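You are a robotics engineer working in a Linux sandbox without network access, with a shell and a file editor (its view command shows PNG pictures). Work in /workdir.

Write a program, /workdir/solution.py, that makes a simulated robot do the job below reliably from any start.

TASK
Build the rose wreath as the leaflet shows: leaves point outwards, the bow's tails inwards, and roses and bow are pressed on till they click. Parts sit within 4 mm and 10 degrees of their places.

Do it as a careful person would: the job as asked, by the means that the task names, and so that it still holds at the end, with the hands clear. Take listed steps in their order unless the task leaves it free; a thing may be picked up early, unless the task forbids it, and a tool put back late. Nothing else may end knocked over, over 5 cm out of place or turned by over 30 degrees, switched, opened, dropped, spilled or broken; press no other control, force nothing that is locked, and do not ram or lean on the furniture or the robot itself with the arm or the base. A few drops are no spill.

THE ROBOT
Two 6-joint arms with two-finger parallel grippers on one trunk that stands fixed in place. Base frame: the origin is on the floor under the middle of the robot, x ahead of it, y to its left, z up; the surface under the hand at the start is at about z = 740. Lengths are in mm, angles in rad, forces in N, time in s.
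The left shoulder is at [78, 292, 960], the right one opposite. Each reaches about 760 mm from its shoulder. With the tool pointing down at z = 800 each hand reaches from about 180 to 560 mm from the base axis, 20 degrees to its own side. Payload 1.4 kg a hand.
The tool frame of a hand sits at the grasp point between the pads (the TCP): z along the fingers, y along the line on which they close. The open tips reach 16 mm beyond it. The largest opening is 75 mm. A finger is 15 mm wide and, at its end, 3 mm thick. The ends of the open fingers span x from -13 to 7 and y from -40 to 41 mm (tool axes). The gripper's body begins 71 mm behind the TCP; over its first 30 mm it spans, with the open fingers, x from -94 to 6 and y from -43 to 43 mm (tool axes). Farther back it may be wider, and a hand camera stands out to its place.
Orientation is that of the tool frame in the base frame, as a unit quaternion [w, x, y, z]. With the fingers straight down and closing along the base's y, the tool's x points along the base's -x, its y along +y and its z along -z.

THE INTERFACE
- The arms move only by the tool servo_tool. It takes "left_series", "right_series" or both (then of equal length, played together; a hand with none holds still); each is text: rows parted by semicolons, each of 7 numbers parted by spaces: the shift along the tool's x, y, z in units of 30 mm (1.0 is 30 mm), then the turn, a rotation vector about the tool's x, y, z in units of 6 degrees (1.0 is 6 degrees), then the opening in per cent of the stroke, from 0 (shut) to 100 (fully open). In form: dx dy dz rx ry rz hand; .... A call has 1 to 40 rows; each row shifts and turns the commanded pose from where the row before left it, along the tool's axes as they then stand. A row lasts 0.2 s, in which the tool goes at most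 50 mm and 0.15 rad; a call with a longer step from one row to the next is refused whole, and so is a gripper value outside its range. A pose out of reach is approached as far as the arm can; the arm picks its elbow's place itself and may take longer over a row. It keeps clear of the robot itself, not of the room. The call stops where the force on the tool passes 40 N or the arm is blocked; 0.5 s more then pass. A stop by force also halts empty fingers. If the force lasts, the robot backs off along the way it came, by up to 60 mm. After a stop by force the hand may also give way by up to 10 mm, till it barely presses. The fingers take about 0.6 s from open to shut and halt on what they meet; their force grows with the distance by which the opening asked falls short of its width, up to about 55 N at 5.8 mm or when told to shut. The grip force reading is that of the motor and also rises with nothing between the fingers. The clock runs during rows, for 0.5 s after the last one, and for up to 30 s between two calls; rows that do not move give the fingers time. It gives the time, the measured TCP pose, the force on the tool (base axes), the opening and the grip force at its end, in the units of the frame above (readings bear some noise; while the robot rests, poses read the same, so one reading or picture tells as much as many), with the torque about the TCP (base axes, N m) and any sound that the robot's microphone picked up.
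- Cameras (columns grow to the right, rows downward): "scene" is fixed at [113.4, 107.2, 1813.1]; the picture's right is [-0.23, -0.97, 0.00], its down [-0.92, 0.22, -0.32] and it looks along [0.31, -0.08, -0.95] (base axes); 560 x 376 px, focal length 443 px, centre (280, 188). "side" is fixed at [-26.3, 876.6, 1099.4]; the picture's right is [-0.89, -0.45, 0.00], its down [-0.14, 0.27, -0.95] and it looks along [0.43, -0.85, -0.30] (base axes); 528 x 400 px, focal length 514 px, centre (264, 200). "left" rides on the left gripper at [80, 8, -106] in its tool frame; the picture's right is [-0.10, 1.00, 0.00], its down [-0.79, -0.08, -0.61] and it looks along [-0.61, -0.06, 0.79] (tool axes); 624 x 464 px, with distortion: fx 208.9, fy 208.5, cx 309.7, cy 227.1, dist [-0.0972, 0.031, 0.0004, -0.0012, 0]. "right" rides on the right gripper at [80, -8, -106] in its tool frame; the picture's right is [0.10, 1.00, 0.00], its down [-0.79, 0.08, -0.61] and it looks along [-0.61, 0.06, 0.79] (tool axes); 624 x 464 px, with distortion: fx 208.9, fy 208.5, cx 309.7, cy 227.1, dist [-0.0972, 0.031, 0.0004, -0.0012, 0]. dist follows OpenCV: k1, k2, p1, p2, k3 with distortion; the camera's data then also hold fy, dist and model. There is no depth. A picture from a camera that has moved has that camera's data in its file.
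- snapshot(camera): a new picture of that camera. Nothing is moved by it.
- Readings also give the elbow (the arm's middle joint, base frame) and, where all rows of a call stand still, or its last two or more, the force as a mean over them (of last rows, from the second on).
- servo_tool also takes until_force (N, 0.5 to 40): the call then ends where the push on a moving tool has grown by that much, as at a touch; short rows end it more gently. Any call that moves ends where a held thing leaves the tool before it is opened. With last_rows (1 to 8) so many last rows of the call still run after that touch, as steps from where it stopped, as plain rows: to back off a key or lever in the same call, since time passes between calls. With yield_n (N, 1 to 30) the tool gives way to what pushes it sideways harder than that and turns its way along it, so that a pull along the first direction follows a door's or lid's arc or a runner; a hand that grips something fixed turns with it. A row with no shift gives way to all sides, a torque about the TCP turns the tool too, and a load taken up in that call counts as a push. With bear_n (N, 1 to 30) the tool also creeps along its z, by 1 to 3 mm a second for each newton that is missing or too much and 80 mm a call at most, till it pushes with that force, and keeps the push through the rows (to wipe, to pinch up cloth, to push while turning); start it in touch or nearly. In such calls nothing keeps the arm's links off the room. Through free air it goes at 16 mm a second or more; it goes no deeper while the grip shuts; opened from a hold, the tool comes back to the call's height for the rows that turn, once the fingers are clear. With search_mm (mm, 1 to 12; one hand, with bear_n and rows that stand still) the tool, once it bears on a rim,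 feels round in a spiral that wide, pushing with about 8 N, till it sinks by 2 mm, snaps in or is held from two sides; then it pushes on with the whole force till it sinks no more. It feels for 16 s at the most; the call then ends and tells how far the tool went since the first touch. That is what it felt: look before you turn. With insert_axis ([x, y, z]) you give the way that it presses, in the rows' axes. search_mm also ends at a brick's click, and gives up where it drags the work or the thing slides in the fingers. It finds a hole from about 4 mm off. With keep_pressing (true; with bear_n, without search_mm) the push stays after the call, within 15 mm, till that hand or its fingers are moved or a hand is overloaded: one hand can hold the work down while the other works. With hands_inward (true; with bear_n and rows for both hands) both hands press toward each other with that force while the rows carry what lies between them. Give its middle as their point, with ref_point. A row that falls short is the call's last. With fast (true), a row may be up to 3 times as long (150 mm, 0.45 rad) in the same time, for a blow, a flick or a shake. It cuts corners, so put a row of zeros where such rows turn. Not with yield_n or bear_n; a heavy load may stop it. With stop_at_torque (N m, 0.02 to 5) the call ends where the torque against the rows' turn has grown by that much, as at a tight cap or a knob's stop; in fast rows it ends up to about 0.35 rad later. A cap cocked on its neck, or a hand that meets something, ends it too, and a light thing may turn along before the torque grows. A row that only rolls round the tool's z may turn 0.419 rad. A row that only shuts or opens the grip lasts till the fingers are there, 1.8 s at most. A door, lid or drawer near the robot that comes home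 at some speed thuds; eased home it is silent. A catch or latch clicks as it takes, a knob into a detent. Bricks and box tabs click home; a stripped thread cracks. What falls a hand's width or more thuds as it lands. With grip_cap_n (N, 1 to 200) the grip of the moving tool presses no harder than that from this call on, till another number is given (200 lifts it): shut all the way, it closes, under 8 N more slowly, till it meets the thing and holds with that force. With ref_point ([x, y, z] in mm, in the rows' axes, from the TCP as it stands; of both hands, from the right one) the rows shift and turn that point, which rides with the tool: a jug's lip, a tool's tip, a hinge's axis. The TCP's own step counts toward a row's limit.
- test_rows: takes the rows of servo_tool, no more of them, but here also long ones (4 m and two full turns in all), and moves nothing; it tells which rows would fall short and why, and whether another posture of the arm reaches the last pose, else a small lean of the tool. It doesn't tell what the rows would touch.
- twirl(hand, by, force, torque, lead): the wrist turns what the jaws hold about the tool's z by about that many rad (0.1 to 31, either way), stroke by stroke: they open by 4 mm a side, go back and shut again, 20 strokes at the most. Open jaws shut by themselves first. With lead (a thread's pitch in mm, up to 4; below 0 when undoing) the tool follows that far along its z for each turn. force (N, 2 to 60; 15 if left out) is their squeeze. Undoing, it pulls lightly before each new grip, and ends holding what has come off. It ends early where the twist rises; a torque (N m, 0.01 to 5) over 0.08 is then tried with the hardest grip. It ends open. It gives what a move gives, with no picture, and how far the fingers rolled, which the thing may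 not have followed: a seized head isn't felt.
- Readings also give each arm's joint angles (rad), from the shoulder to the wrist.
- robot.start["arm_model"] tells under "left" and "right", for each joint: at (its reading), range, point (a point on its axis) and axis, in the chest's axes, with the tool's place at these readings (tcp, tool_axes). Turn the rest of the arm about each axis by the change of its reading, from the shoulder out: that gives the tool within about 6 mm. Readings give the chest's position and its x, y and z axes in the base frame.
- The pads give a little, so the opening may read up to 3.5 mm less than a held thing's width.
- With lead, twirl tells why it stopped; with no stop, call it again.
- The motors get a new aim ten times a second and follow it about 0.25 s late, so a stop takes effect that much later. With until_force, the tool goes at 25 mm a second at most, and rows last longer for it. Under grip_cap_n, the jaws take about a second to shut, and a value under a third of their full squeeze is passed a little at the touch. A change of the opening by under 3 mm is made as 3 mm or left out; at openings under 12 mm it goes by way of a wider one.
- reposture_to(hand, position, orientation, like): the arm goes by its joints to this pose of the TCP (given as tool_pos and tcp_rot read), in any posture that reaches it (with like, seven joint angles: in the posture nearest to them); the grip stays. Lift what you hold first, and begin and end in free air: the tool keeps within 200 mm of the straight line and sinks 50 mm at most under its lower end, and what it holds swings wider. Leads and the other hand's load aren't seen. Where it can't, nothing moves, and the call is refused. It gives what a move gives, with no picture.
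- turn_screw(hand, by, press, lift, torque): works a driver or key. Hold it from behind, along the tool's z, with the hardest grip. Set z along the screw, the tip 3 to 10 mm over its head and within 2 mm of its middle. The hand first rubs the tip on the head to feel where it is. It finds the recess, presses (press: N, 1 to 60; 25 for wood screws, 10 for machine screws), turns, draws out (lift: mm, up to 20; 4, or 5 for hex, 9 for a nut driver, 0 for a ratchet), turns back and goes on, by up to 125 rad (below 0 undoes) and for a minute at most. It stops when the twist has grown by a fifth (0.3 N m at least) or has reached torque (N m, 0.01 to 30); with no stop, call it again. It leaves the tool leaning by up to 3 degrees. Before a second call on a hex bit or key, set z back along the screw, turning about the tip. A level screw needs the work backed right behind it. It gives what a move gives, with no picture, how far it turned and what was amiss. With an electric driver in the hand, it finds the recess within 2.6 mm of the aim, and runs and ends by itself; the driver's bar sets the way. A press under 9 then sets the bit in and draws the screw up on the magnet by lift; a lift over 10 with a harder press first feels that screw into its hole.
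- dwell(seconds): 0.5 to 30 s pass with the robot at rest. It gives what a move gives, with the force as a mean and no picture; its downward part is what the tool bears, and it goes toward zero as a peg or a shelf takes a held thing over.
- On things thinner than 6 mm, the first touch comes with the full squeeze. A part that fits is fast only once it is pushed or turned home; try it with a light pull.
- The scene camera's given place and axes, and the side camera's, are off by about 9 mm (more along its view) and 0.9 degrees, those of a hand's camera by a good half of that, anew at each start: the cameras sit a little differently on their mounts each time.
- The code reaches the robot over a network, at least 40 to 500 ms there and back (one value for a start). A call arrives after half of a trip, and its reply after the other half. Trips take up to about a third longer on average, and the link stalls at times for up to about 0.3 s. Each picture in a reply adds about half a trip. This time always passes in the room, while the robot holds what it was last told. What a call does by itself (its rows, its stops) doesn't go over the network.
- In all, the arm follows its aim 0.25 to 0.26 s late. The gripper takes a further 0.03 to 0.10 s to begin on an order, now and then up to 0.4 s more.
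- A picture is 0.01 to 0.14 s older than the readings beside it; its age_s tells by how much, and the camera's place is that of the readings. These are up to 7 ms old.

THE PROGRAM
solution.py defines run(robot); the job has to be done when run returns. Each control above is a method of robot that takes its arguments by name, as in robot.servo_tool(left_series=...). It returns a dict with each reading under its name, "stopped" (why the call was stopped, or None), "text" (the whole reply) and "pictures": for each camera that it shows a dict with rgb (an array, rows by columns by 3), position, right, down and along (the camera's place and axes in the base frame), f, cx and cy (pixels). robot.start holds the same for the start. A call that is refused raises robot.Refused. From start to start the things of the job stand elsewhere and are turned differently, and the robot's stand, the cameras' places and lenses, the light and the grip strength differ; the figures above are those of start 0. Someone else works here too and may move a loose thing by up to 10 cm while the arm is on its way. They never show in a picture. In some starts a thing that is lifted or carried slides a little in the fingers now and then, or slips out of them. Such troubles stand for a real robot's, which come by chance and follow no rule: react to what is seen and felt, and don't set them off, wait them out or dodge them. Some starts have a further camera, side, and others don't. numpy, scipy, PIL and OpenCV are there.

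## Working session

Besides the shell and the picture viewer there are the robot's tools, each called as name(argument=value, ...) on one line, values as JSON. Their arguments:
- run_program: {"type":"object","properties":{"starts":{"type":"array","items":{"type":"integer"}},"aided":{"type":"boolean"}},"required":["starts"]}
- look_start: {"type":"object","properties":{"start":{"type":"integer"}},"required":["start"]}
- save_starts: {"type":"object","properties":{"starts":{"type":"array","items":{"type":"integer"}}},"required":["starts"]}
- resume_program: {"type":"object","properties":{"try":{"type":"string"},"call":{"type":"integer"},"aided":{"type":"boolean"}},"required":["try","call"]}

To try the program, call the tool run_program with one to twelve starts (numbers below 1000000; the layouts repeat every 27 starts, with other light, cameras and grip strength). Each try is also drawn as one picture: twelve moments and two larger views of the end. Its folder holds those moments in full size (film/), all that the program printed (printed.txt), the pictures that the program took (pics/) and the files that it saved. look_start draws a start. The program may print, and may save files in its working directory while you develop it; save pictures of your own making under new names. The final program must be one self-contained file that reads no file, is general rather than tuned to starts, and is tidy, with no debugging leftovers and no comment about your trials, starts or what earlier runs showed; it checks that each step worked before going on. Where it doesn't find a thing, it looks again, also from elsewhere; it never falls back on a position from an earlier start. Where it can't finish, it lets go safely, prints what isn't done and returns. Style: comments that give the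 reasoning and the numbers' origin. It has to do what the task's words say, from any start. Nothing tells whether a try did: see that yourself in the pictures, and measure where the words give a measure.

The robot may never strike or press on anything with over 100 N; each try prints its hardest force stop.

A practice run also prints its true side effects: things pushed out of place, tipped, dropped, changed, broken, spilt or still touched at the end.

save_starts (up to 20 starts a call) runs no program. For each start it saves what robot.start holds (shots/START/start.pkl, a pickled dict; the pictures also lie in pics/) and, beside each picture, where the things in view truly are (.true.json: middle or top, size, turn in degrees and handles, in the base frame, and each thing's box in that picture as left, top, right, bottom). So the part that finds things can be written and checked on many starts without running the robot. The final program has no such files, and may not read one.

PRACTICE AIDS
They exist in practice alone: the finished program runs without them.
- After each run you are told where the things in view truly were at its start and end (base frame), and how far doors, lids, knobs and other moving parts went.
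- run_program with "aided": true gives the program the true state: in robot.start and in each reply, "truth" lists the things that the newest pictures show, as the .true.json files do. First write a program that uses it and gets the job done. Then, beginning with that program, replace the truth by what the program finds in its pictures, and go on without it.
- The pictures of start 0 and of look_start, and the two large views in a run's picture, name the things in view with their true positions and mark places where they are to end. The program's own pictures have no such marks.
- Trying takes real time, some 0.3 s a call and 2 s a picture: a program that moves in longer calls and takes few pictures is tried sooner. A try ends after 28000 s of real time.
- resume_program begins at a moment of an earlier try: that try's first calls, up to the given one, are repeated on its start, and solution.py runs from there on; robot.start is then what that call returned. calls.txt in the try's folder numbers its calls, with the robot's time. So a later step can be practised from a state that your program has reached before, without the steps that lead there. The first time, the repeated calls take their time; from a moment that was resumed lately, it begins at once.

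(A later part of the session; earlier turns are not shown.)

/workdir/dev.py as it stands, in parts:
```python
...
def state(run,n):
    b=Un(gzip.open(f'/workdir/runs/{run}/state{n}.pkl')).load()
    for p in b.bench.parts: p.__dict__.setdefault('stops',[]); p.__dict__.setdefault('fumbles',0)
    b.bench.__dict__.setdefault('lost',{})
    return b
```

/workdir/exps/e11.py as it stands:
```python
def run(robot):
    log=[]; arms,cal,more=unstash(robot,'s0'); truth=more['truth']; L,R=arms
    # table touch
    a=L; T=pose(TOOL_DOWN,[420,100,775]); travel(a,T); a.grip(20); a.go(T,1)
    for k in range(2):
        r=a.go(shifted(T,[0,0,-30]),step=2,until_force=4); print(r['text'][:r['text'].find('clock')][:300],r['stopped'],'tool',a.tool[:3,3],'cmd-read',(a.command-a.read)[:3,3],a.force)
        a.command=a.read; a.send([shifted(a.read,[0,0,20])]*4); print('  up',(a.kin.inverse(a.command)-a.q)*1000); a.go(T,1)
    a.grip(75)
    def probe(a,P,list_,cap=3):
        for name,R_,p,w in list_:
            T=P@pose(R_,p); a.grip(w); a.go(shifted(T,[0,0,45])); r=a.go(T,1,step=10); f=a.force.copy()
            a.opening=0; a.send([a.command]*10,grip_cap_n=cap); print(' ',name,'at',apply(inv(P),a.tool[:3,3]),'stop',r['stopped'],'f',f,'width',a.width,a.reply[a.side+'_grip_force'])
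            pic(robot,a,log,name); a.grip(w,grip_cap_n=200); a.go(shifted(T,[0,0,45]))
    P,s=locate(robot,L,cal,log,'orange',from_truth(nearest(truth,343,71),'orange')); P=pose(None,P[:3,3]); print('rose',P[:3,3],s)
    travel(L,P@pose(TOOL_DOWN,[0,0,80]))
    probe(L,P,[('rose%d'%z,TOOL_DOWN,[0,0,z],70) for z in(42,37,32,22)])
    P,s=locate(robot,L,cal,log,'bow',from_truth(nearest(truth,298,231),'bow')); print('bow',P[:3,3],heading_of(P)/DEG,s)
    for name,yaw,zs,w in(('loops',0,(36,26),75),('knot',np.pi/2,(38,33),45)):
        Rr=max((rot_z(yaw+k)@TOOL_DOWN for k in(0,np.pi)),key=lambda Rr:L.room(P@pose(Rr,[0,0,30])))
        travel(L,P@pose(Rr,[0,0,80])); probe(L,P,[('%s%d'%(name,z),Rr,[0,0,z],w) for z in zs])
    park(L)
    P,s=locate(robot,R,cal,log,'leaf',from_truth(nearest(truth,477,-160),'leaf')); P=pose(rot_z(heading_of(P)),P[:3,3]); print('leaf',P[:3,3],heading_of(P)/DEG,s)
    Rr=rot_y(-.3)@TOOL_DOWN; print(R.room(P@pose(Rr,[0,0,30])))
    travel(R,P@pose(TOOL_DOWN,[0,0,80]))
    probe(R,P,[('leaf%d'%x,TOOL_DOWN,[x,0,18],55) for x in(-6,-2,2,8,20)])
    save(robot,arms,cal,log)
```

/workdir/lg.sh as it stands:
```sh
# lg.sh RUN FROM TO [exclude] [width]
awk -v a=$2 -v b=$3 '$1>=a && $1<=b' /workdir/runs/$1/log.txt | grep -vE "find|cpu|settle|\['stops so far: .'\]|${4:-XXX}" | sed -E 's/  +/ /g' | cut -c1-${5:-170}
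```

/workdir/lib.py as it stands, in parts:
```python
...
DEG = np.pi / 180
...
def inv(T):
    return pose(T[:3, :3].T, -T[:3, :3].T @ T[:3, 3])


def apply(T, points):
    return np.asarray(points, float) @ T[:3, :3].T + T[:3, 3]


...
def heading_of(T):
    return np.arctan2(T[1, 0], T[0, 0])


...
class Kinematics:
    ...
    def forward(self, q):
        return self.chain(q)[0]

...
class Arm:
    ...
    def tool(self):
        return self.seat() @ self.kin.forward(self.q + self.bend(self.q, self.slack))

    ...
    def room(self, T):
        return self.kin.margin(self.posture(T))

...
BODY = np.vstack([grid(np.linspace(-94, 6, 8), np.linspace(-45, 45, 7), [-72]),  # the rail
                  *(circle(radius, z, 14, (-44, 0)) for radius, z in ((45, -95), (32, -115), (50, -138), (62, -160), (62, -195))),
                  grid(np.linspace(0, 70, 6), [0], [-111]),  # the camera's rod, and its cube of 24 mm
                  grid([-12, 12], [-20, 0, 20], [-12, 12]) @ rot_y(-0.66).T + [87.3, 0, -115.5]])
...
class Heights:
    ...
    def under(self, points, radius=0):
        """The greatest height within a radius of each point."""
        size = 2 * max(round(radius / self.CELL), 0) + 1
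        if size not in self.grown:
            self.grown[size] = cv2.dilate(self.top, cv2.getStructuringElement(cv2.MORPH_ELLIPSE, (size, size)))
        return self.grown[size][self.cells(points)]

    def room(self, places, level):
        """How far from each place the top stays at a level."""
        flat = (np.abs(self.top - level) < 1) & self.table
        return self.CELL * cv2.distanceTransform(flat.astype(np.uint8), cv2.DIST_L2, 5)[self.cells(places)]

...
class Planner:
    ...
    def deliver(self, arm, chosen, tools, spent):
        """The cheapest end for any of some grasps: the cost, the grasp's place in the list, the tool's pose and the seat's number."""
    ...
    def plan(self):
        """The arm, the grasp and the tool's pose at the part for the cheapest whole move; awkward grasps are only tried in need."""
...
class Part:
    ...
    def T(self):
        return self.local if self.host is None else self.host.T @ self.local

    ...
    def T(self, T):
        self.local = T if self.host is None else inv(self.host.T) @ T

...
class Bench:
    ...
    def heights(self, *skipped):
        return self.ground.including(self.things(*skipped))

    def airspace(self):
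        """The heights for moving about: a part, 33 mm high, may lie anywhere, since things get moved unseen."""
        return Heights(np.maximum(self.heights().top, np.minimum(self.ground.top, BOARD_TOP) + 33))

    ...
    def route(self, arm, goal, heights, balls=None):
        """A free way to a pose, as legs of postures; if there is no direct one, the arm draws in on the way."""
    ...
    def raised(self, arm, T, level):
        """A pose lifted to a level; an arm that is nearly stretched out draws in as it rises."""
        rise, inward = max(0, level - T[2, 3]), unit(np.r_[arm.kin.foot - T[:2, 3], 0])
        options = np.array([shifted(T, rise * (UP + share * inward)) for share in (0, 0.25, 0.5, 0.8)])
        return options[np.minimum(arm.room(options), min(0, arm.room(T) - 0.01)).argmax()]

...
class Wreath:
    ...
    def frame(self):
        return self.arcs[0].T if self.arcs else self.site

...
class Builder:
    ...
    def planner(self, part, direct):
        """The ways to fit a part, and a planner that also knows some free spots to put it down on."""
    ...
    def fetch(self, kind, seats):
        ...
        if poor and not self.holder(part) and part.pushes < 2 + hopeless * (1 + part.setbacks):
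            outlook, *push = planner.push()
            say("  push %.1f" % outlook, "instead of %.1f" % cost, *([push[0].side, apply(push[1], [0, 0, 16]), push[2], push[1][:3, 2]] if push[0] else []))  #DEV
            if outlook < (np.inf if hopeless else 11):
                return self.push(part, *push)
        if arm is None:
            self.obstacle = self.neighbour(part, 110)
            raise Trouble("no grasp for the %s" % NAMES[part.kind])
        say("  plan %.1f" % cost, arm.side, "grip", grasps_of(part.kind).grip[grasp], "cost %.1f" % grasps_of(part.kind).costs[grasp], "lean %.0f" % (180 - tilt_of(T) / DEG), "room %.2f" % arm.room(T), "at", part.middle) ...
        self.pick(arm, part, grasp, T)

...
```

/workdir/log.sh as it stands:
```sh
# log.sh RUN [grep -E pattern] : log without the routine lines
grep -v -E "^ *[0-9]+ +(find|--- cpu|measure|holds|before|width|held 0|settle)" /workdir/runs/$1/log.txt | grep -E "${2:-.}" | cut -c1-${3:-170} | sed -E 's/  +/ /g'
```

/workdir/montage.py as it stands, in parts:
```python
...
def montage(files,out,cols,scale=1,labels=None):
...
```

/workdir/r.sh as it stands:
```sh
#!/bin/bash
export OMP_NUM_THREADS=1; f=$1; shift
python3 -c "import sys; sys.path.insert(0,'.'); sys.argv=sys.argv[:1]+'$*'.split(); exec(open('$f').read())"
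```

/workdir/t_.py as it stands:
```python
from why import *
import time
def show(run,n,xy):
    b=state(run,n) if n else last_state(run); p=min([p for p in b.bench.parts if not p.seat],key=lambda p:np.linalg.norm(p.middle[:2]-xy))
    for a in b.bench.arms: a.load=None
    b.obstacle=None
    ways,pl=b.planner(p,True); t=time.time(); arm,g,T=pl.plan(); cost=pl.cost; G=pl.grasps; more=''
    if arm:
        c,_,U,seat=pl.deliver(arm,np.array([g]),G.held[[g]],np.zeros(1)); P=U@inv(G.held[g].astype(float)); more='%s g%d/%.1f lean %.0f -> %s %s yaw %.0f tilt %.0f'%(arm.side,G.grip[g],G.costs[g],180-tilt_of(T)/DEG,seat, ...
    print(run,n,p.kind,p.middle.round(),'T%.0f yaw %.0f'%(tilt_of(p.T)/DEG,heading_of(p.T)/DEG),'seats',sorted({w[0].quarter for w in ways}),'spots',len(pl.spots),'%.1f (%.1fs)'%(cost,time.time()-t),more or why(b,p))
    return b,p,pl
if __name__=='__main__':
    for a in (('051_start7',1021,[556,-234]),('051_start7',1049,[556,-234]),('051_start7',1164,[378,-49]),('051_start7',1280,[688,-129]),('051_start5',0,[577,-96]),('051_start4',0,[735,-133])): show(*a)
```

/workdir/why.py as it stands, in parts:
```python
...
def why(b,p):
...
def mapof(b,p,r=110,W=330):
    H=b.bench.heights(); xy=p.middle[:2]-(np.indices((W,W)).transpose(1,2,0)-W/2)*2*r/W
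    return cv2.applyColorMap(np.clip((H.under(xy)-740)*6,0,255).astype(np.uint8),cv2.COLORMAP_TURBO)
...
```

View /workdir/tmp/seen.png

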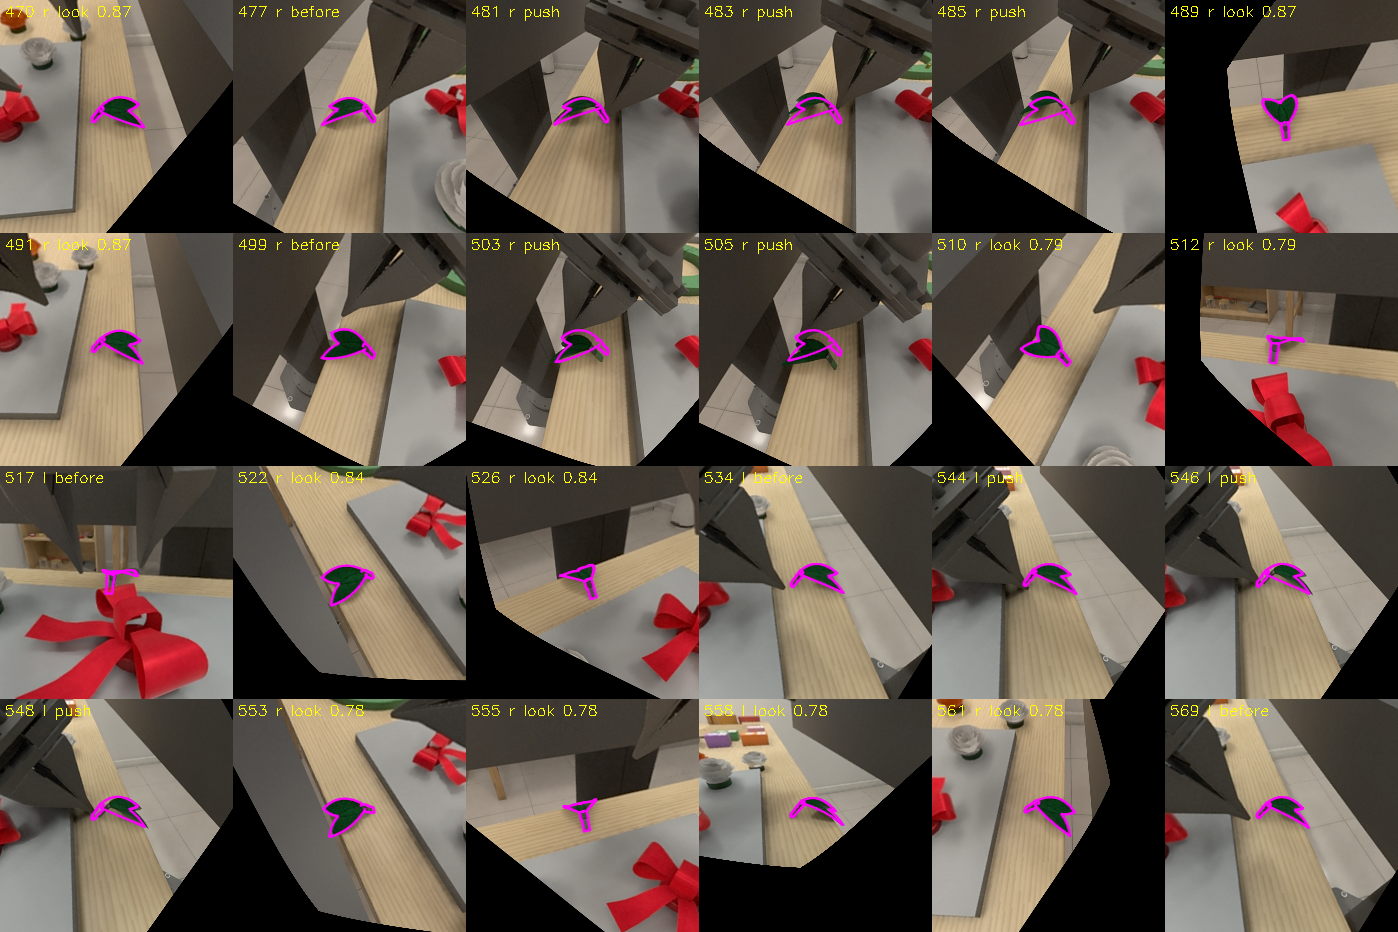

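```bash
cd /workdir && for r in $(ls runs | grep -E "start(15|42|69|96|123)$"); do echo == $r; ./log.sh $r "FETCH|push|SETBACK|plan|BRING|width" 150 | grep -A4 -E "FETCH leaf \[ ?(19|20|21|22)[0-9]\." | head -24; done
```

```text
== 057_start42
 380 FETCH leaf [ 213. -137.7 740.8] tilt 35
 386 push 3.4 instead of 10.0 right [ 180.2 -146.2 743.7] [ 27.4 -12.2 0. ] [-0.4 0.1 -0.9]
 404 FETCH leaf [ 220.4 -141.6 741.1] tilt 35
 411 plan 10.1 left grip 0 cost 1.4 lean 40 room 0.09 at [ 226.6 -143.8 741.2]
 413 SETBACK no free way for the left arm
 413 FETCH leaf [ 226.6 -143.8 741.2] tilt 35
 418 plan 8.2 left grip 0 cost 2.2 lean 41 room 0.34 at [ 226.7 -144.2 741.3]
 422 SETBACK the leaf may have been moved
 422 FETCH leaf [ 431.7 -157. 758.4] tilt 5
 428 plan 1.0 right grip 0 cost 0.0 lean 28 room 0.76 at [ 431.8 -156.3 757.3]
--
 580 FETCH leaf [ 226.7 -144.2 741.3] tilt 34
 585 push 4.3 instead of inf right [ 197.8 -152.3 744.2] [ 20.4 -14.4 0. ] [-0.3 0.3 -0.9]
 602 FETCH leaf [ 229.3 -145.4 740.7] tilt 34
 609 plan 7.5 left grip 0 cost 1.4 lean 40 room 0.37 at [ 230. -150.6 741.7]
 613 SETBACK the leaf may have been moved
 613 FETCH leaf [ 230. -150.6 741.7] tilt 35
 619 plan 6.6 left grip 0 cost 0.6 lean 41 room 0.40 at [ 230. -151. 741.8]
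--
 650 FETCH leaf [ 226.8 -147. 740.9] tilt 34
 656 plan 7.8 left grip 0 cost 0.2 lean 41 room 0.30 at [ 226.2 -147.4 741.4]
 675 BRING 4.8 seat None [ 454.7 -144.7 777.4] lean 42 room 0.22
 677 SETBACK stopped in row 5 (left hand): the held thing left the tool; the commanded pose is now the measured one
 705 SETBACK the leaf is not where it was
== 058_start69
 457 FETCH leaf [ 212.4 -137.5 741.3] tilt 34
 464 push 3.8 instead of 10.0 right [ 181.2 -141.7 743.7] [ 32.2 -13.6 0. ] [-0.4 0.1 -0.9]
 481 FETCH leaf [ 220.5 -140.5 741.2] tilt 34
 488 push 3.3 instead of inf right [ 197.6 -163.2 744.2] [ 17.2 -18.1 0. ] [-0.3 0.3 -0.9]
 505 FETCH leaf [ 229.9 -160.5 741.1] tilt 34
 510 push 3.6 instead of inf right [ 206.1 -190.3 744.2] [24.6 -4.6 0. ] [-0.3 0.3 -0.9]
 525 FETCH leaf [ 232.2 -165.7 740.9] tilt 34
 532 SETBACK no grasp for the leaf
 532 FETCH white [ 302.3 -222. 769.1] tilt 2
== 060_start96
 409 FETCH leaf [ 211.9 -138.9 741.3] tilt 34
 414 push 3.6 instead of inf right [ 182.5 -113. 743. ] [ 15.4 -31.4 0. ] [-0.4 0.1 -0.9]
 432 FETCH leaf [ 218.1 -153.9 741.4] tilt 34
 437 plan 8.4 left grip 0 cost 2.6 lean 42 room 0.13 at [ 226. -157.4 741.5]
 440 SETBACK no free way for the left arm
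 440 FETCH leaf [ 226. -157.4 741.5] tilt 33
 445 plan 8.2 left grip 0 cost 2.6 lean 41 room 0.16 at [ 226.3 -157.5 741.4]
 458 SETBACK the leaf was not gripped well
 458 FETCH leaf [ 430.9 -158.3 758.2] tilt 3
 465 plan 1.1 right grip 0 cost 0.0 lean 28 room 0.76 at [ 431. -157.5 758. ]
--
 570 FETCH leaf [ 226.3 -157.5 741.3] tilt 34
 575 push 3.9 instead of 9.9 left [ 195.5 -172.6 743.7] [ 20.7 -14. 0. ] [-0.3 -0.3 -0.9]
 596 FETCH leaf [ 226.3 -158.6 742. ] tilt 33
 603 plan 10.2 left grip 0 cost 2.6 lean 41 room 0.29 at [ 227.3 -160.3 741.1]
 620 SETBACK the leaf was not gripped well
 620 FETCH leaf [ 227.3 -160.3 741.1] tilt 34
 626 push 3.9 instead of 9.8 right [ 199.4 -178.7 744.2] [ 21.6 -12.5 0. ] [-0.3 0.3 -0.9]
 643 FETCH leaf [ 235.6 -165.5 741. ] tilt 34
 649 push 4.4 instead of inf right [ 229.9 -202.1 744.2] [11.8 33. 0. ] [-0.3 0.3 -0.9]
 665 FETCH leaf [ 237.1 -154.3 741. ] tilt 34
== 061_start123
 436 FETCH leaf [ 212.4 -137.6 741. ] tilt 34
 441 plan 7.6 right grip 1 cost 1.8 lean 18 room 0.75 at [ 211.7 -137.2 740.4]
 453 BRING 5.6 seat None [ 416.9 -124.1 776.2] lean 20 room 0.65
 460 FETCH leaf [405.2 -98.3 756.4] tilt 34
 465 plan 0.6 right grip 0 cost 0.2 lean 19 room 0.44 at [404.4 -98.6 755.4]
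```

```bash
cd /workdir && export OMP_NUM_THREADS=1 && cat > tmp/q.py <<'E'
from t_ import *
b,p,pl=show('063_start150',465,[213,-138]); print(why(b,p)); ims=[mapof(b,p,160,400)]
print(b.bench.calibration.boards)
bow=[q for q in b.bench.parts if q.kind=='bow'][0]; print(bow.middle); b.bench.parts.remove(bow); print('no bow',why(b,p))
ways,pl=b.planner(p,True); print(pl.plan()[:2],pl.cost)
for q in list(b.bench.parts):
    if q is not p and not q.seat: b.bench.parts.remove(q)
print('none',why(b,p))
ways,pl=b.planner(p,True); print(pl.plan()[:2],pl.cost)
t=b.bench.ground.table; print([ (60+2*np.flatnonzero(t[:,int((y+820)/2)])[0]) for y in range(-300,300,50)])
montage(ims,'tmp/a.png',3)
E
./r.sh tmp/q.py
```

```text
063_start150 465 leaf [ 214. -138.  741.] T35 yaw -178 seats [1, 2, 3] spots 15 inf (0.8s) l g0 1286/0/0 ; l g1 221/0/0 ; l g2 4/0/0 ; l g3 197/0/0 ; r g0 1272/0/0 ; r g1 519/0/0 ; r g2 38/0/0 ; r g3 206/0/0 ; r g4 292/0/1 7.8
l g0 1286/0/0 ; l g1 221/0/0 ; l g2 4/0/0 ; l g3 197/0/0 ; r g0 1272/0/0 ; r g1 519/0/0 ; r g2 38/0/0 ; r g3 206/0/0 ; r g4 292/0/1 7.8
[[ 352.17  355.13   -0.08]
 [ 383.92 -158.05    0.01]]
[ 325.89 -136.03  770.45]
no bow l g0 1286/4/6 2.2; l g1 221/6/16 1.6; l g2 4/0/0 ; l g3 197/0/2 5.8; r g0 1272/10/14 0.1; r g1 519/8/31 1.6; r g2 38/0/0 ; r g3 206/0/0 ; r g4 292/0/1 7.8
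(<lib.Arm object at 0x7fa272d6ccd0>, np.int64(6655)) 5.434970913663955
none l g0 1286/4/6 2.2; l g1 221/6/16 1.6; l g2 4/0/0 ; l g3 197/0/2 5.8; r g0 1272/13/18 0.1; r g1 519/8/31 1.6; r g2 38/0/0 ; r g3 206/0/0 ; r g4 292/2/8 5.5
(<lib.Arm object at 0x7fa272d6ccd0>, np.int64(6655)) 5.396769233846351
[np.int64(200), np.int64(190), np.int64(190), np.int64(190), np.int64(190), np.int64(190), np.int64(190), np.int64(190), np.int64(190), np.int64(190), np.int64(190), np.int64(190)]
```

```bash
cd /workdir && ./log.sh 063_start139 "FETCH|push|SETBACK|plan|BRING" 150 | grep -B3 -A1 "SETBACK" | head -50; echo; ./log.sh 063_start148 "FETCH|push|SETBACK|plan|BRING" 150 | grep -B2 -A1 "SETBACK" | head -44
```

```text
 577 push 14.3 instead of inf right [ 763.1 -141.3 745.4] [-49.3 42.4 0. ] [ 0.6 0.5 -0.6]
 604 FETCH leaf [699.4 -98.8 740.5] tilt 33
 609 plan 11.9 right grip 0 cost 2.6 lean 49 room 0.02 at [698.8 -96.8 740.7]
 620 SETBACK stopped in row 1 (right hand): the force on the tool passed its limit at 40 N (the readings are from after the stop); the commanded pose 
 620 BRING 5.7 seat None [427.5 -37.8 760.7] lean 49 room 0.57
 629 SETBACK the right arm is held up
 629 BRING 5.9 seat None [465.8 226.5 774.7] lean 49 room 0.11
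 645 SETBACK stopped in row 1 (right hand): the force on the tool passed its limit at 40 N (the readings are from after the stop); the commanded pose 
 645 BRING 7.4 seat None [465.8 226.5 774.7] lean 49 room 0.11
 661 FETCH leaf [ 571.2 -311.4 758.7] tilt 3
 666 plan 0.5 right grip 0 cost 0.0 lean 19 room 0.31 at [ 569.9 -308.6 758.9]
 682 BRING 0.4 seat (0, 1) [523.9 -91.9 775. ] lean 21 room 0.28
 688 SETBACK the wreath has been moved
 688 BRING 1.1 seat (0, 1) [536.5 -35.9 774.5] lean 21 room 0.09
--
 784 BRING 0.5 seat (1, 1) [416.7 109.9 784.2] lean 31 room 0.39
 820 FETCH leaf [461. 226.1 750.1] tilt 35
 830 plan 11.1 left grip 3 cost 3.8 lean 53 room 0.50 at [468. 197.6 761.1]
 834 SETBACK the leaf may have been moved
 834 FETCH leaf [468. 197.6 761.1] tilt 114
--
1226 BRING 0.2 seat (2, 1) [322.6 -7.7 780. ] lean 6 room 0.43
1289 FETCH orange [ 716.2 -440.4 757.4] tilt 173
1294 plan 23.4 right grip 1 cost 1.1 lean 52 room 0.23 at [ 716.3 -439.2 756. ]
1310 SETBACK the orange rose was not gripped well
1310 FETCH orange [ 716.9 -436.9 755.9] tilt 180

 240 push 9.3 instead of inf left [698.2 380.4 746.8] [-25.4 -24.1 0. ] [ 0.6 -0.4 -0.7]
 263 FETCH plain [687.5 317.6 751.9] tilt 0
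 268 SETBACK no grasp for the plain arc
 268 FETCH plain [688.1 313.8 751.3] tilt 0
 272 push 9.9 instead of inf left [703.7 368.2 746.8] [-26. -23.4 0. ] [ 0.6 -0.4 -0.7]
 285 FETCH plain [688.8 312.9 751.3] tilt 0
 290 SETBACK no grasp for the plain arc
 290 FETCH plain [562.8 245.2 765.3] tilt 1
--
 409 push 9.4 instead of inf left [697. 372.9 746.8] [-20.9 -61.6 0. ] [ 0.6 -0.4 -0.7]
 427 FETCH plain [680.7 293.3 751.9] tilt 1
 432 SETBACK no grasp for the plain arc
 432 FETCH plain [693.1 283.2 751. ] tilt 0
 436 push 8.1 instead of inf left [701.7 345.5 747.6] [-16. -31.1 0. ] [ 0.7 -0.4 -0.6]
 452 FETCH plain [693.1 284.3 751.4] tilt 0
 457 SETBACK no grasp for the plain arc
 457 FETCH plain [693.3 278.3 750.9] tilt 0
 461 push 8.0 instead of inf left [706.1 202.3 746.5] [10.2 33.5 0. ] [ 0.6 0.4 -0.7]
 480 FETCH plain [698. 294.5 751.6] tilt 0
 485 SETBACK no grasp for the plain arc
 485 FETCH plain [693.8 302.5 751. ] tilt 0
--
 739 FETCH leaf [ 393.7 -342.1 749.9] tilt 19
 745 plan 1.2 right grip 0 cost 0.6 lean 12 room 0.76 at [ 391.5 -342.2 749.4]
 753 SETBACK the leaf was not gripped well
 753 FETCH leaf [ 392.6 -342.2 750.1] tilt 18
 757 plan 9.4 right grip 4 cost 2.2 lean 45 room 0.76 at [ 391. -348.3 752.8]
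 767 BRING inf seat (0, -1) [528.5 44. 773. ] lean 86 room -3.37
 774 SETBACK no place for the leaf
 774 FETCH leaf [ 576.5 -266.8 758.7] tilt 2
```

```bash
cd /workdir && ./lg.sh 063_start139 520 700 "---|holds|off anchor" 200 | head -70; python3 seen.py 063_start139 280 605-690 5; python3 -c "
from PIL import Image; print(Image.open('runs/063_start139/film.png').size)"
```

```text
 522 over 0.3 3.2
 523 sink 1.0 lead 33 [-2.2 -2.8 1.8]
 524 sink 1.4 lead 43 [-3.2 -3.1 3.6]
 525 sink 1.7 lead 54 [-3.6 -2.9 5.1]
 525 leaf over [0.9 2.6] [-0.2 3.7 1.1]
 528 measure [ 0. 0.1 -0. 0.3 0.1 0.1] [ 36. 159.] [ 45. 178.] ring 0.83 [-0.3 1.7 -0.1] [-0.1 1.8 -0.1] [-0.4 2. -0.1] [-0.1 2.1 -0.1]
 528 leaf [-0.45, -0.45, -1.8] [-1.1 3.8 1.6]
 536 measure [ 0. -0.1 0. -0.3 -0.1 -0.1] [ 33. 161.] [ 46. 180.] ring 0.82 [ 0.1 -3.5 -0. ] [-0.1 -3.3 -0.1] [-0. -3.8 0.1] [-0.2 -3.6 -0. ]
 542 over 0.1 2.6
 543 sink 1.5 lead 33 [-2.8 -3.2 2.3]
 544 sink 2.0 lead 43 [-2.9 -2.9 4.5]
 544 leaf over [1.6 1. ] [0.8 1.3 0.1]
 547 measure [-0. 0.1 0. 0.2 0. 0.1] [ 36. 159.] [ 45. 178.] ring 0.84 [-0.8 2. -0. ] [-0.5 2.1 -0. ] [-0.8 2.4 -0. ] [-0.6 2.4 -0. ]
 547 leaf [-0.45, -0.45, -1.8] [1.6 1.3 0.1]
 550 measure [-0. 0. 0. 0.1 -0. 0.1] [ 34. 159.] [ 47. 176.] ring 0.82 [-1.4 0.5 -0.4] [-1.1 0.7 -0.3] [-1.7 0.8 -0.4] [-1.4 0.9 -0.3]
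 550 leaf [-0.45, -0.8, -1.8] [ 2. 0.1 -0.9]
 553 measure [-0.1 0. -0. 0. 0.1 0.1] [ 32. 163.] [ 48. 180.] ring 0.83 [-0.6 0.6 -0. ] [-0.1 0.8 0. ] [-1. 1.1 -0. ] [-0.5 1.1 0.1]
 553 leaf [-0.45, -1.2, -1.8] [ 2.1 -0. -2.4]
 556 measure [ 0.1 0.1 0.1 0.5 -0.2 -0.1] [ 25. 161.] [ 46. 183.] ring 0.80 [-0.8 1.3 0.6] [0.6 2.9 0.6] [-2. 3. 0.6] [-0.8 4.3 0.6]
 556 leaf [-0.2, -0.2, -2] [ 1.4 -1.3 -8.3]
 559 measure [-0. 0. -0. 0. 0.1 0. ] [ 25. 157.] [ 45. 181.] ring 0.82 [0.6 0.3 0.1] [1.1 0.9 0.1] [0.2 0.9 0.1] [0.7 1.4 0.1]
 559 leaf [0, 0, -1] [ 1.4 -0.2 -8.4]
 562 measure [ 0. -0. 0. 0. -0.1 -0. ] [ 25. 158.] [ 45. 181.] ring 0.82 [ 0.5 -0.6 -0.2] [ 0.6 -0.4 -0.2] [ 0.4 -0.5 -0.2] [ 0.5 -0.2 -0.2]
 562 leaf [0, 0, -1.5] [ 1.4 -0.2 -8.6]
 565 measure [-0. 0.1 0.1 0.5 0. 0. ] [ 25. 155.] [ 45. 181.] ring 0.82 [-0. 0.2 0.1] [0.1 0.3 0.1] [-0.1 0.3 0.1] [0. 0.4 0.1]
 565 leaf [0, 0, -2] [ 1.4 -0.2 -8.5]
 568 measure [-0. 0. 0. 0.2 0. 0. ] [ 25. 154.] [ 45. 178.] ring 0.82 [-1.1 0.5 -0. ] [-1. 0.5 -0. ] [-1.2 0.5 -0. ] [-1.1 0.6 -0. ]
 568 leaf [0, 0, -2.5] [ 1.4 -0.2 -8.7]
 572 measure [-0.2 -1.4 1.6 2.7 -1. -0.3] [ 48. 182.] [ 90. 215.] ring 0.82 [ 0.7 -1.1 0.3] [ 0.7 -0.9 0.3] [ 0.6 -1. 0.3] [ 0.6 -0.8 0.3]
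 572 FETCH leaf [ 734.4 -129.7 743.2] tilt 33
 577 push 14.3 instead of inf right [ 763.1 -141.3 745.4] [-49.3 42.4 0. ] [ 0.6 0.5 -0.6]
 584 before [0.4 0.4 0.8] [75.] [88.] 0.46
 597 stroke [-2.7 -3.7 4.4 6. 1.2 4.1] [-1. 0.1 3.8]
 599 stroke [-3.8 -0.8 7.8 9.4 -3.3 0.5] [ 2.6 -0.2 4.8]
 601 stroke [-0.8 0.6 16.7 11.9 -7.4 3.2] [ 5.3 -3.5 6.8]
 604 FETCH leaf [699.4 -98.8 740.5] tilt 33
 609 plan 11.9 right grip 0 cost 2.6 lean 49 room 0.02 at [698.8 -96.8 740.7]
 612 before [ 0.4 -0.2 0.7] [66.] [194.] 0.01
 620 !! ['stopped in row 1 (right hand): the force on the tool passed its limit at 40 N (the readings are from after the stop); the commanded pose is now the measured one']
 620 SETBACK stopped in row 1 (right hand): the force on the tool passed its limit at 40 N (the readings are from after the stop); the commanded pose is now the measured one
 620 BRING 5.7 seat None [427.5 -37.8 760.7] lean 49 room 0.57
 629 SETBACK the right arm is held up
 629 BRING 5.9 seat None [465.8 226.5 774.7] lean 49 room 0.11
 645 !! ['stopped in row 1 (right hand): the force on the tool passed its limit at 40 N (the readings are from after the stop); the commanded pose is now the measured one']
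 645 SETBACK stopped in row 1 (right hand): the force on the tool passed its limit at 40 N (the readings are from after the stop); the commanded pose is now the measured one
 645 BRING 7.4 seat None [465.8 226.5 774.7] lean 49 room 0.11
 661 FETCH leaf [ 571.2 -311.4 758.7] tilt 3
 666 plan 0.5 right grip 0 cost 0.0 lean 19 room 0.31 at [ 569.9 -308.6 758.9]
 668 before [ 0.4 -0.8 0.4] [171.] [215.] 0.90
 677 width 36.4 37.2 [-0.1 -0.4 1.1] [ 0.1 0. -1.1]
 680 drawn out (np.float64(0.9060284115511643), np.float64(0.8783199326229314))
 682 held 0 [ 0.7 0. -0.1 -0.3 -1.3 -0. ] [165.] [189.]
 682 BRING 0.4 seat (0, 1) [523.9 -91.9 775. ] lean 21 room 0.28
 686 witness 1.5 0.0 290.0 [0.2 0.9 0.5] own [-0.8 0.2 0.5]
 688 measure [-0.1 -0. 0.2 0.1 0.1 0.1] [ 17. 110.] [ 74. 117.] ring 0.03 [ 1. -1.3 -0.5] [ 1.1 -0.6 -0.8] [ 0.7 -1. -0.6] [ 0.9 -0.7 -0.8]
 688 measure [-0.4 0.1 0.2 0.2 0.4 0.2] [ 23. 109.] [ 69. 117.] ring 0.83 [ 1. 0.3 -0.4] [ 0.7 0.7 -0.6] [ 0.3 -0.2 -0.5] [ 0.4 0. -0.6]
 688 measure [-0.3 0. 0.2 0.1 0.3 0.2] [ 24. 109.] [ 71. 117.] ring 0.62 [ 0.8 3.1 -0.4] [-1.6 0.6 -0.6] [ 2.8 -0.1 -0.4] [ 0.5 -2.4 -0.5]
 688 measure [-0.2 0. 0.2 0.1 0.3 0.1] [ 25. 110.] [ 69. 117.] ring 0.62 [ 1.7 -3.7 -0.4] [ 3.9 1.2 -0.7] [-2.5 -0.6 -0.6] [ 0.1 3.1 -0.7]
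 688 measure [-0.3 0. 0.2 0.1 0.3 0.2] [ 24. 109.] [ 69. 117.] ring 0.57 [ 0.7 0.5 -0.3] [ 0.2 0.5 -0.5] [ 0.7 -0.3 -0.4] [ 0.4 -0.5 -0.6]
 688 measure [-0.3 0. 0.2 0.1 0.3 0.2] [ 22. 109.] [ 57. 117.] ring 0.57 [ 0.7 1.4 -0.3] [-0.1 0.5 -0.7] [ 1.4 0.1 -0.6] [ 0.8 -0.9 -0.7]
 688 SETBACK the wreath has been moved
 688 BRING 1.1 seat (0, 1) [536.5 -35.9 774.5] lean 21 room 0.09
 693 witness 1.5 0.0 290.0 [0.1 0.9 0.5] own [-0.8 0. 0.6]
 695 measure [ 0.1 -0.1 0.1 0.2 0.3 0.1] [ 19. 162.] [ 68. 185.] ring 0.85 [ 0.3 -0.1 -0.2] [ 0.5 0.1 -0.1] [-0.1 0.1 -0.2] [ 0.2 0.3 -0.2]
 698 measure [-0. 0. -0. -0.1 -0.1 -0.1] [ 15. 162.] [ 73. 189.] ring 0.84 [-1.2 1.9 0.2] [-1.3 1.3 0.1] [-0.8 1.6 0.2] [-1. 1.2 0.2]
(1280, 1000)
numpy/_core/fromnumeric.py:3860: RuntimeWarning: Mean of empty slice.
  return _methods._mean(a, axis=axis, dtype=dtype,
numpy/_core/_methods.py:136: RuntimeWarning: invalid value encountered in divide
  ret = um.true_divide(
/workdir/lib.py:491: RuntimeWarning: invalid value encountered in cast
  self.tint = ((tint - np.r_[self.wood, 0].astype(np.float32)) * 4096).astype(np.int16)
```

View /workdir/tmp/seen.png

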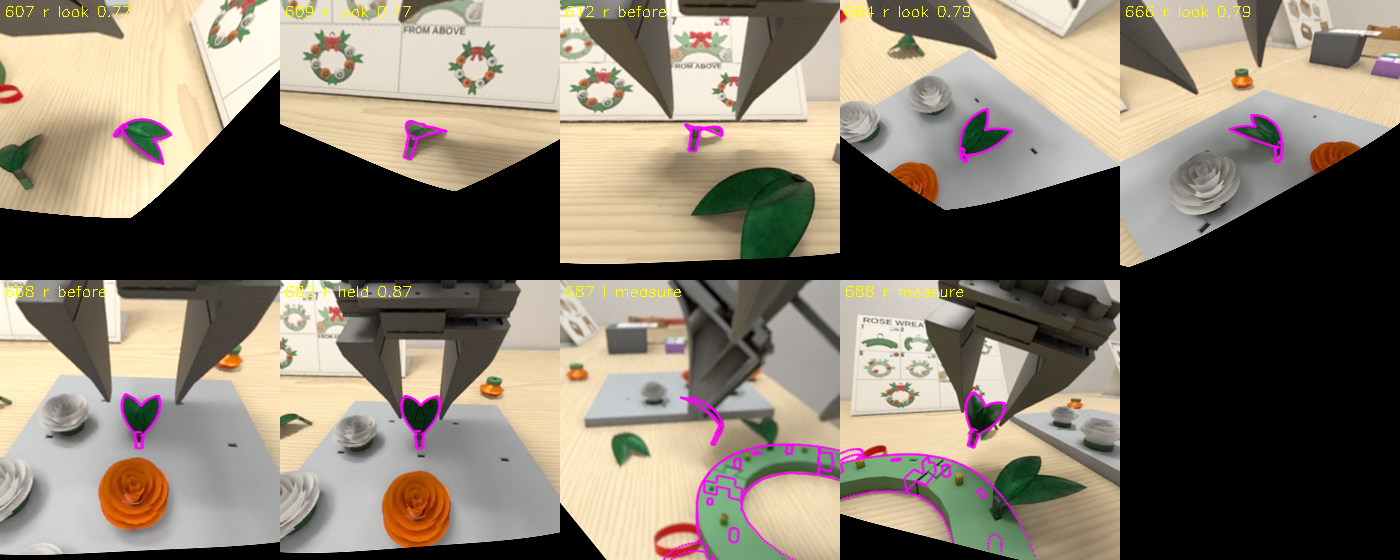

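```bash
cd /workdir && export OMP_NUM_THREADS=1 && cat > tmp/q.py <<'E'
from t_ import *
for n in (604,620,629,645,661):
    b=state('063_start139',n); a=b.bench.arms[1]
    print(n,'tool',a.tool[:3,3].round(),'z',a.tool[:3,2].round(2),'y',a.tool[:3,1].round(2),'x',a.tool[:3,0].round(2),'w',a.width,a.opening,'F',a.force,'cmd-read',(a.command-a.read)[:3,3].round(),'room %.2f'%a.room(a.tool))
    if n in(620,629,645): print('   ',a.reply['text'][:900].replace('\n',' | '))
    if n==620:
        part=a.load; ways,pl=b.planner(part,True); cost,_,T,num=pl.deliver(a,np.array([a.grasp]),inv(a.hold)[None],np.zeros(1))
        print('   T',T[:3,3].round(),T[:3,2].round(2),T[:3,1].round(2),T[:3,0].round(2),'ring',b.wreath.frame[:3,3].round(),heading_of(b.wreath.frame)/DEG)
        W=apply(T,BODY); c=W[:,2]-pl.heights.under(W,8); print('   body clear',c.min(),W[c.argmin()].round(),BODY[c.argmin()].round())
        legs=b.bench.route(a,b.bench.raised(a,T,T[2,3]+20),b.bench.airspace())
        for leg in legs: print('   leg',[a.kin.forward(q)[:3,3].round().tolist() for q in leg])
E
./r.sh tmp/q.py 2>&1 | cut -c1-1000
```

```text
604 tool [ 691. -131.  784.] z [ 0.6   0.55 -0.59] y [-0.6  -0.18 -0.78] x [ 0.53 -0.82 -0.22] w 0.0 0 F [ 7.31  1.88 -2.5 ] cmd-read [ 4. -2. 20.] room 0.36
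620 tool [710. -98. 786.] z [ 0.79 -0.04 -0.61] y [0.09 1.   0.04] x [-0.61  0.09 -0.79] w 2.1 0.0 F [-12.32  -3.95   4.31] cmd-read [0. 0. 0.] room 0.02
    clock: 1105.2 | left_tool_pos: [198.0, 523.2, 931.9] | left_tcp_rot: [0.009, -0.423, 0.906, 0.003] | left_ft_force: [-0.1, 0.4, 0.4] | left_mean force: [0.93, 1.38, -0.38] | left_ft_torque: [-0.02, 0.01, 0.01] | left_width: 50.4 | left_grip_force: 0.0 | left_joint angles: [-1.0, 0.129, 0.0, 1.876, 1.117, 1.564, -0.126] | left_elbow: [88.8, 345.0, 1222.1] | right_tool_pos: [715.3, -98.1, 791.5] | right_tcp_rot: [0.447, 0.011, 0.894, -0.01] | right_ft_force: [1.3, 1.1, 4.1] | right_mean force: [-12.32, -3.95, 4.31] | right_ft_torque: [-0.05, 0.03, -0.01] | right_width: 2.1 | right_grip_force: 52.2 | right_joint angles: [0.36, 1.382, 0.0, 0.574, 0.297, 1.883, 0.236] | right_elbow: [321.1, -201.9, 1010.0] | right joints allow a turn about the tool's z of: [1.745, -2.269] | chest position: [-0.1, 0.1, 960.0] | chest axes: [[1.0, 0.0, 0.0001], [0.0, 1.0, 0.0], [-0.0001, 0.0, 1.0]] | stops so far: 1, the hardest at 40 N | stopped in row 1 
   T [428. -38. 761.] [ 0.65 -0.37 -0.66] [0.5  0.87 0.  ] [-0.57  0.33 -0.75] ring [429. -38. 741.] -1.0684692124493367
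   body clear 19.139192629115996 [302.  11. 759.] [ 89. -20. -99.]
   leg [[715.0, -98.0, 803.0], [715.0, -98.0, 816.0]]
   leg [[698.0, -85.0, 812.0], [681.0, -72.0, 812.0], [664.0, -61.0, 812.0], [646.0, -52.0, 812.0], [627.0, -43.0, 812.0], [608.0, -36.0, 812.0], [588.0, -30.0, 812.0], [568.0, -26.0, 812.0], [548.0, -23.0, 812.0], [528.0, -21.0, 812.0], [508.0, -21.0, 812.0], [488.0, -22.0, 812.0], [468.0, -24.0, 812.0], [449.0, -28.0, 812.0], [430.0, -33.0, 812.0]]
   leg [[430.0, -33.0, 796.0], [430.0, -33.0, 781.0]]
629 tool [441. -37. 787.] z [ 0.72 -0.4  -0.57] y [0.49 0.87 0.01] x [-0.49  0.29 -0.82] w 2.4 0.0 F [-1.6  0.5  6.8] cmd-read [-2.  1. -3.] room 0.56
    clock: 1120.7 | left_tool_pos: [198.0, 523.2, 931.8] | left_tcp_rot: [0.009, -0.423, 0.906, 0.003] | left_ft_force: [0.0, -0.4, 0.6] | left_ft_torque: [-0.03, 0.0, 0.01] | left_width: 50.4 | left_grip_force: 0.1 | left_joint angles: [-1.0, 0.129, 0.0, 1.876, 1.117, 1.564, -0.126] | left_elbow: [88.8, 345.0, 1222.1] | right_tool_pos: [442.4, -31.2, 787.3] | right_tcp_rot: [0.439, 0.194, 0.869, -0.123] | right_ft_force: [-1.6, 0.5, 6.8] | right_ft_torque: [-0.04, 0.18, -0.04] | right_width: 2.4 | right_grip_force: 51.9 | right_joint angles: [0.843, 0.798, 0.0, 1.669, 0.361, 2.478, 1.127] | right_elbow: [199.2, -144.1, 1143.9] | right joints allow a turn about the tool's z of: [0.873, -3.316] | chest position: [-0.1, 0.1, 960.0] | chest axes: [[1.0, 0.0, 0.0001], [0.0, 1.0, 0.0], [-0.0001, 0.0, 1.0]] | stops so far: 1, the hardest at 40 N
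645 tool [463. 233. 769.] z [ 0.36  0.67 -0.65] y [-0.87  0.49  0.01] x [-0.32 -0.56 -0.76] w 43.8 68.88591003417969 F [-3.49 -7.38  6.37] cmd-read [0. 0. 0.] room 0.10
    clock: 1145.9 | left_tool_pos: [198.0, 523.2, 931.8] | left_tcp_rot: [0.009, -0.423, 0.906, 0.003] | left_ft_force: [0.4, -0.5, 0.5] | left_mean force: [-0.06, 0.3, -0.04] | left_ft_torque: [0.0, 0.01, 0.0] | left_width: 50.4 | left_grip_force: 0.1 | left_joint angles: [-1.0, 0.129, 0.0, 1.876, 1.117, 1.564, -0.126] | left_elbow: [88.8, 345.0, 1222.1] | right_tool_pos: [468.4, 240.6, 778.3] | right_tcp_rot: [0.374, -0.489, 0.758, 0.216] | right_ft_force: [-1.3, -3.0, 0.3] | right_mean force: [-3.49, -7.38, 6.37] | right_ft_torque: [0.05, -0.02, -0.02] | right_width: 43.8 | right_grip_force: 0.1 | right_joint angles: [0.897, 1.314, 0.0, 0.75, 0.192, 1.415, -0.176] | right_elbow: [232.0, -85.1, 1027.1] | right joints allow a turn about the tool's z of: [2.269, -1.92] | chest position: [0.0, 0.1, 960.0] | chest axes: [[1.0, 0.0, 0.0], [0.0, 1.0, 0.0], [0.0, 0.0, 1.0]] | stops so far: 2, the hardest at 40 N | stopped in row 1 (right han
661 tool [443. 196. 787.] z [ 0.35  0.63 -0.69] y [-0.87  0.49  0.01] x [-0.34 -0.6  -0.73] w 51.8 68.88591003417969 F [ 5.07  6.87 -1.47] cmd-read [ 6.  3. 19.] room 0.28
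```

```bash
cd /workdir && ./log.sh 063_start148 "FETCH|push|SETBACK|plan|BRING|stroke|width" 150 | awk '$1>180 && $1<560' | head -70; python3 seen.py 063_start148 230 200-500 6 2>/dev/null
```

```text
 189 stroke [ 3.3 0.3 -1.4 6.9 -0.2 3.9] [0.9 1. 0.2]
 191 stroke [ 3. -2.6 5.9 -0.8 -0.5 2.9] [0.4 0.1 0.3]
 193 stroke [ 1.1 -0.7 4.6 4.7 -3.5 4.4] [ 1.6 -0.8 2.2]
 196 FETCH plain [682.7 219.4 760.7] tilt 19
 209 push 10.4 instead of inf left [690.9 182.1 746.8] [ 8.5 64.4 0. ] [ 0.6 0.4 -0.7]
 228 stroke [ 6.8 -2.1 2.7 -0.3 -3.7 -3.5] [0. 0.2 4. ]
 230 stroke [ 6.5 1.2 -2.6 13.5 1.1 -0.8] [ 2.6 -3. 2. ]
 232 stroke [ 3.9 1.6 0.1 14.3 -0.2 -2. ] [ 0.8 -3. 2. ]
 235 FETCH plain [691.7 307.4 759.2] tilt 16
 240 push 9.3 instead of inf left [698.2 380.4 746.8] [-25.4 -24.1 0. ] [ 0.6 -0.4 -0.7]
 259 stroke [ -2. 1. 11.5 -0.5 -10.1 4.9] [0.4 0.9 3.9]
 261 stroke [ 2.7 2.7 13.1 -3.1 -8.6 5.9] [0.4 4.4 1.8]
 263 FETCH plain [687.5 317.6 751.9] tilt 0
 268 SETBACK no grasp for the plain arc
 268 FETCH plain [688.1 313.8 751.3] tilt 0
 272 push 9.9 instead of inf left [703.7 368.2 746.8] [-26. -23.4 0. ] [ 0.6 -0.4 -0.7]
 281 stroke [-2.9 -9.3 8.4 -1.5 -4.3 8.5] [ 0.7 -0.2 4.3]
 283 stroke [-0.7 -7.7 12.6 0.7 -7.7 8.6] [3.2 3.6 4. ]
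 285 FETCH plain [688.8 312.9 751.3] tilt 0
 290 SETBACK no grasp for the plain arc
 290 FETCH plain [562.8 245.2 765.3] tilt 1
 294 plan 0.9 left grip 0 cost 0.2 lean 15 room 0.13 at [561.2 245. 765.7]
 312 BRING 0.9 seat (1, 0) [443.3 52.4 758.8] lean 15 room 0.46
 341 FETCH plain [494.6 240.1 765.5] tilt 1
 347 plan 2.1 left grip 0 cost 0.6 lean 30 room 0.12 at [493.8 239.8 765.6]
 364 BRING 0.6 seat (3, 0) [ 439.8 -106.7 761.2] lean 29 room 0.22
 404 FETCH plain [687. 311.1 751.2] tilt 0
 409 push 9.4 instead of inf left [697. 372.9 746.8] [-20.9 -61.6 0. ] [ 0.6 -0.4 -0.7]
 423 stroke [ 1.3 4.6 -5.3 2.3 -0.6 12. ] [0.5 0.5 4.6]
 425 stroke [ 3.5 3. -2.4 22.3 -8.6 13.1] [6.9 5.5 3.4]
 427 FETCH plain [680.7 293.3 751.9] tilt 1
 432 SETBACK no grasp for the plain arc
 432 FETCH plain [693.1 283.2 751. ] tilt 0
 436 push 8.1 instead of inf left [701.7 345.5 747.6] [-16. -31.1 0. ] [ 0.7 -0.4 -0.6]
 448 stroke [-1.8 -0.4 10.9 -8.6 1. 2.3] [-0.4 -0.1 2.2]
 450 stroke [-1.4 1. 11.9 -7. -2.8 4.1] [1.8 1.8 2.2]
 452 FETCH plain [693.1 284.3 751.4] tilt 0
 457 SETBACK no grasp for the plain arc
 457 FETCH plain [693.3 278.3 750.9] tilt 0
 461 push 8.0 instead of inf left [706.1 202.3 746.5] [10.2 33.5 0. ] [ 0.6 0.4 -0.7]
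 473 stroke [ 3.2 -3.4 2.8 4. 7.6 -2.1] [ 0.6 -1. 4.3]
 475 stroke [ 0.7 -5.8 13.1 -4.8 5.3 -5.8] [ 0.5 -3. 2.3]
 477 stroke [ 0.2 -3.6 13.4 4.8 5. -5.1] [ 3.6 -1.7 4.5]
 480 FETCH plain [698. 294.5 751.6] tilt 0
 485 SETBACK no grasp for the plain arc
 485 FETCH plain [693.8 302.5 751. ] tilt 0
 489 push 7.4 instead of inf left [698.2 220.3 744.8] [10.5 33.4 0. ] [ 0.6 0. -0.8]
 500 stroke [ 3.7 -4.4 9.6 -9.5 0.9 -3.7] [-0.2 1.4 3.1]
 502 stroke [ 3.4 -1.1 7.1 -13.4 2.3 -0.8] [-0.3 -1.5 1.6]
 504 stroke [ 2.7 0.4 5.7 -11.8 0.3 -4.4] [ 0.7 -1.4 1.2]
 507 FETCH plain [699.9 319.2 751.8] tilt 0
 512 plan 11.9 left grip 2 cost 2.3 lean 53 room -0.01 at [699.6 324.2 750.9]
 529 BRING 4.7 seat None [512.5 267.5 772.3] lean 52 room 0.56
 537 FETCH plain [513.3 237.3 768. ] tilt 2
 542 plan 0.3 left grip 0 cost 0.2 lean 0 room 0.36 at [513. 237.7 765.4]
 554 BRING 0.0 seat (2, 0) [364.5 -22.4 759.9] lean 0 room 0.32
```

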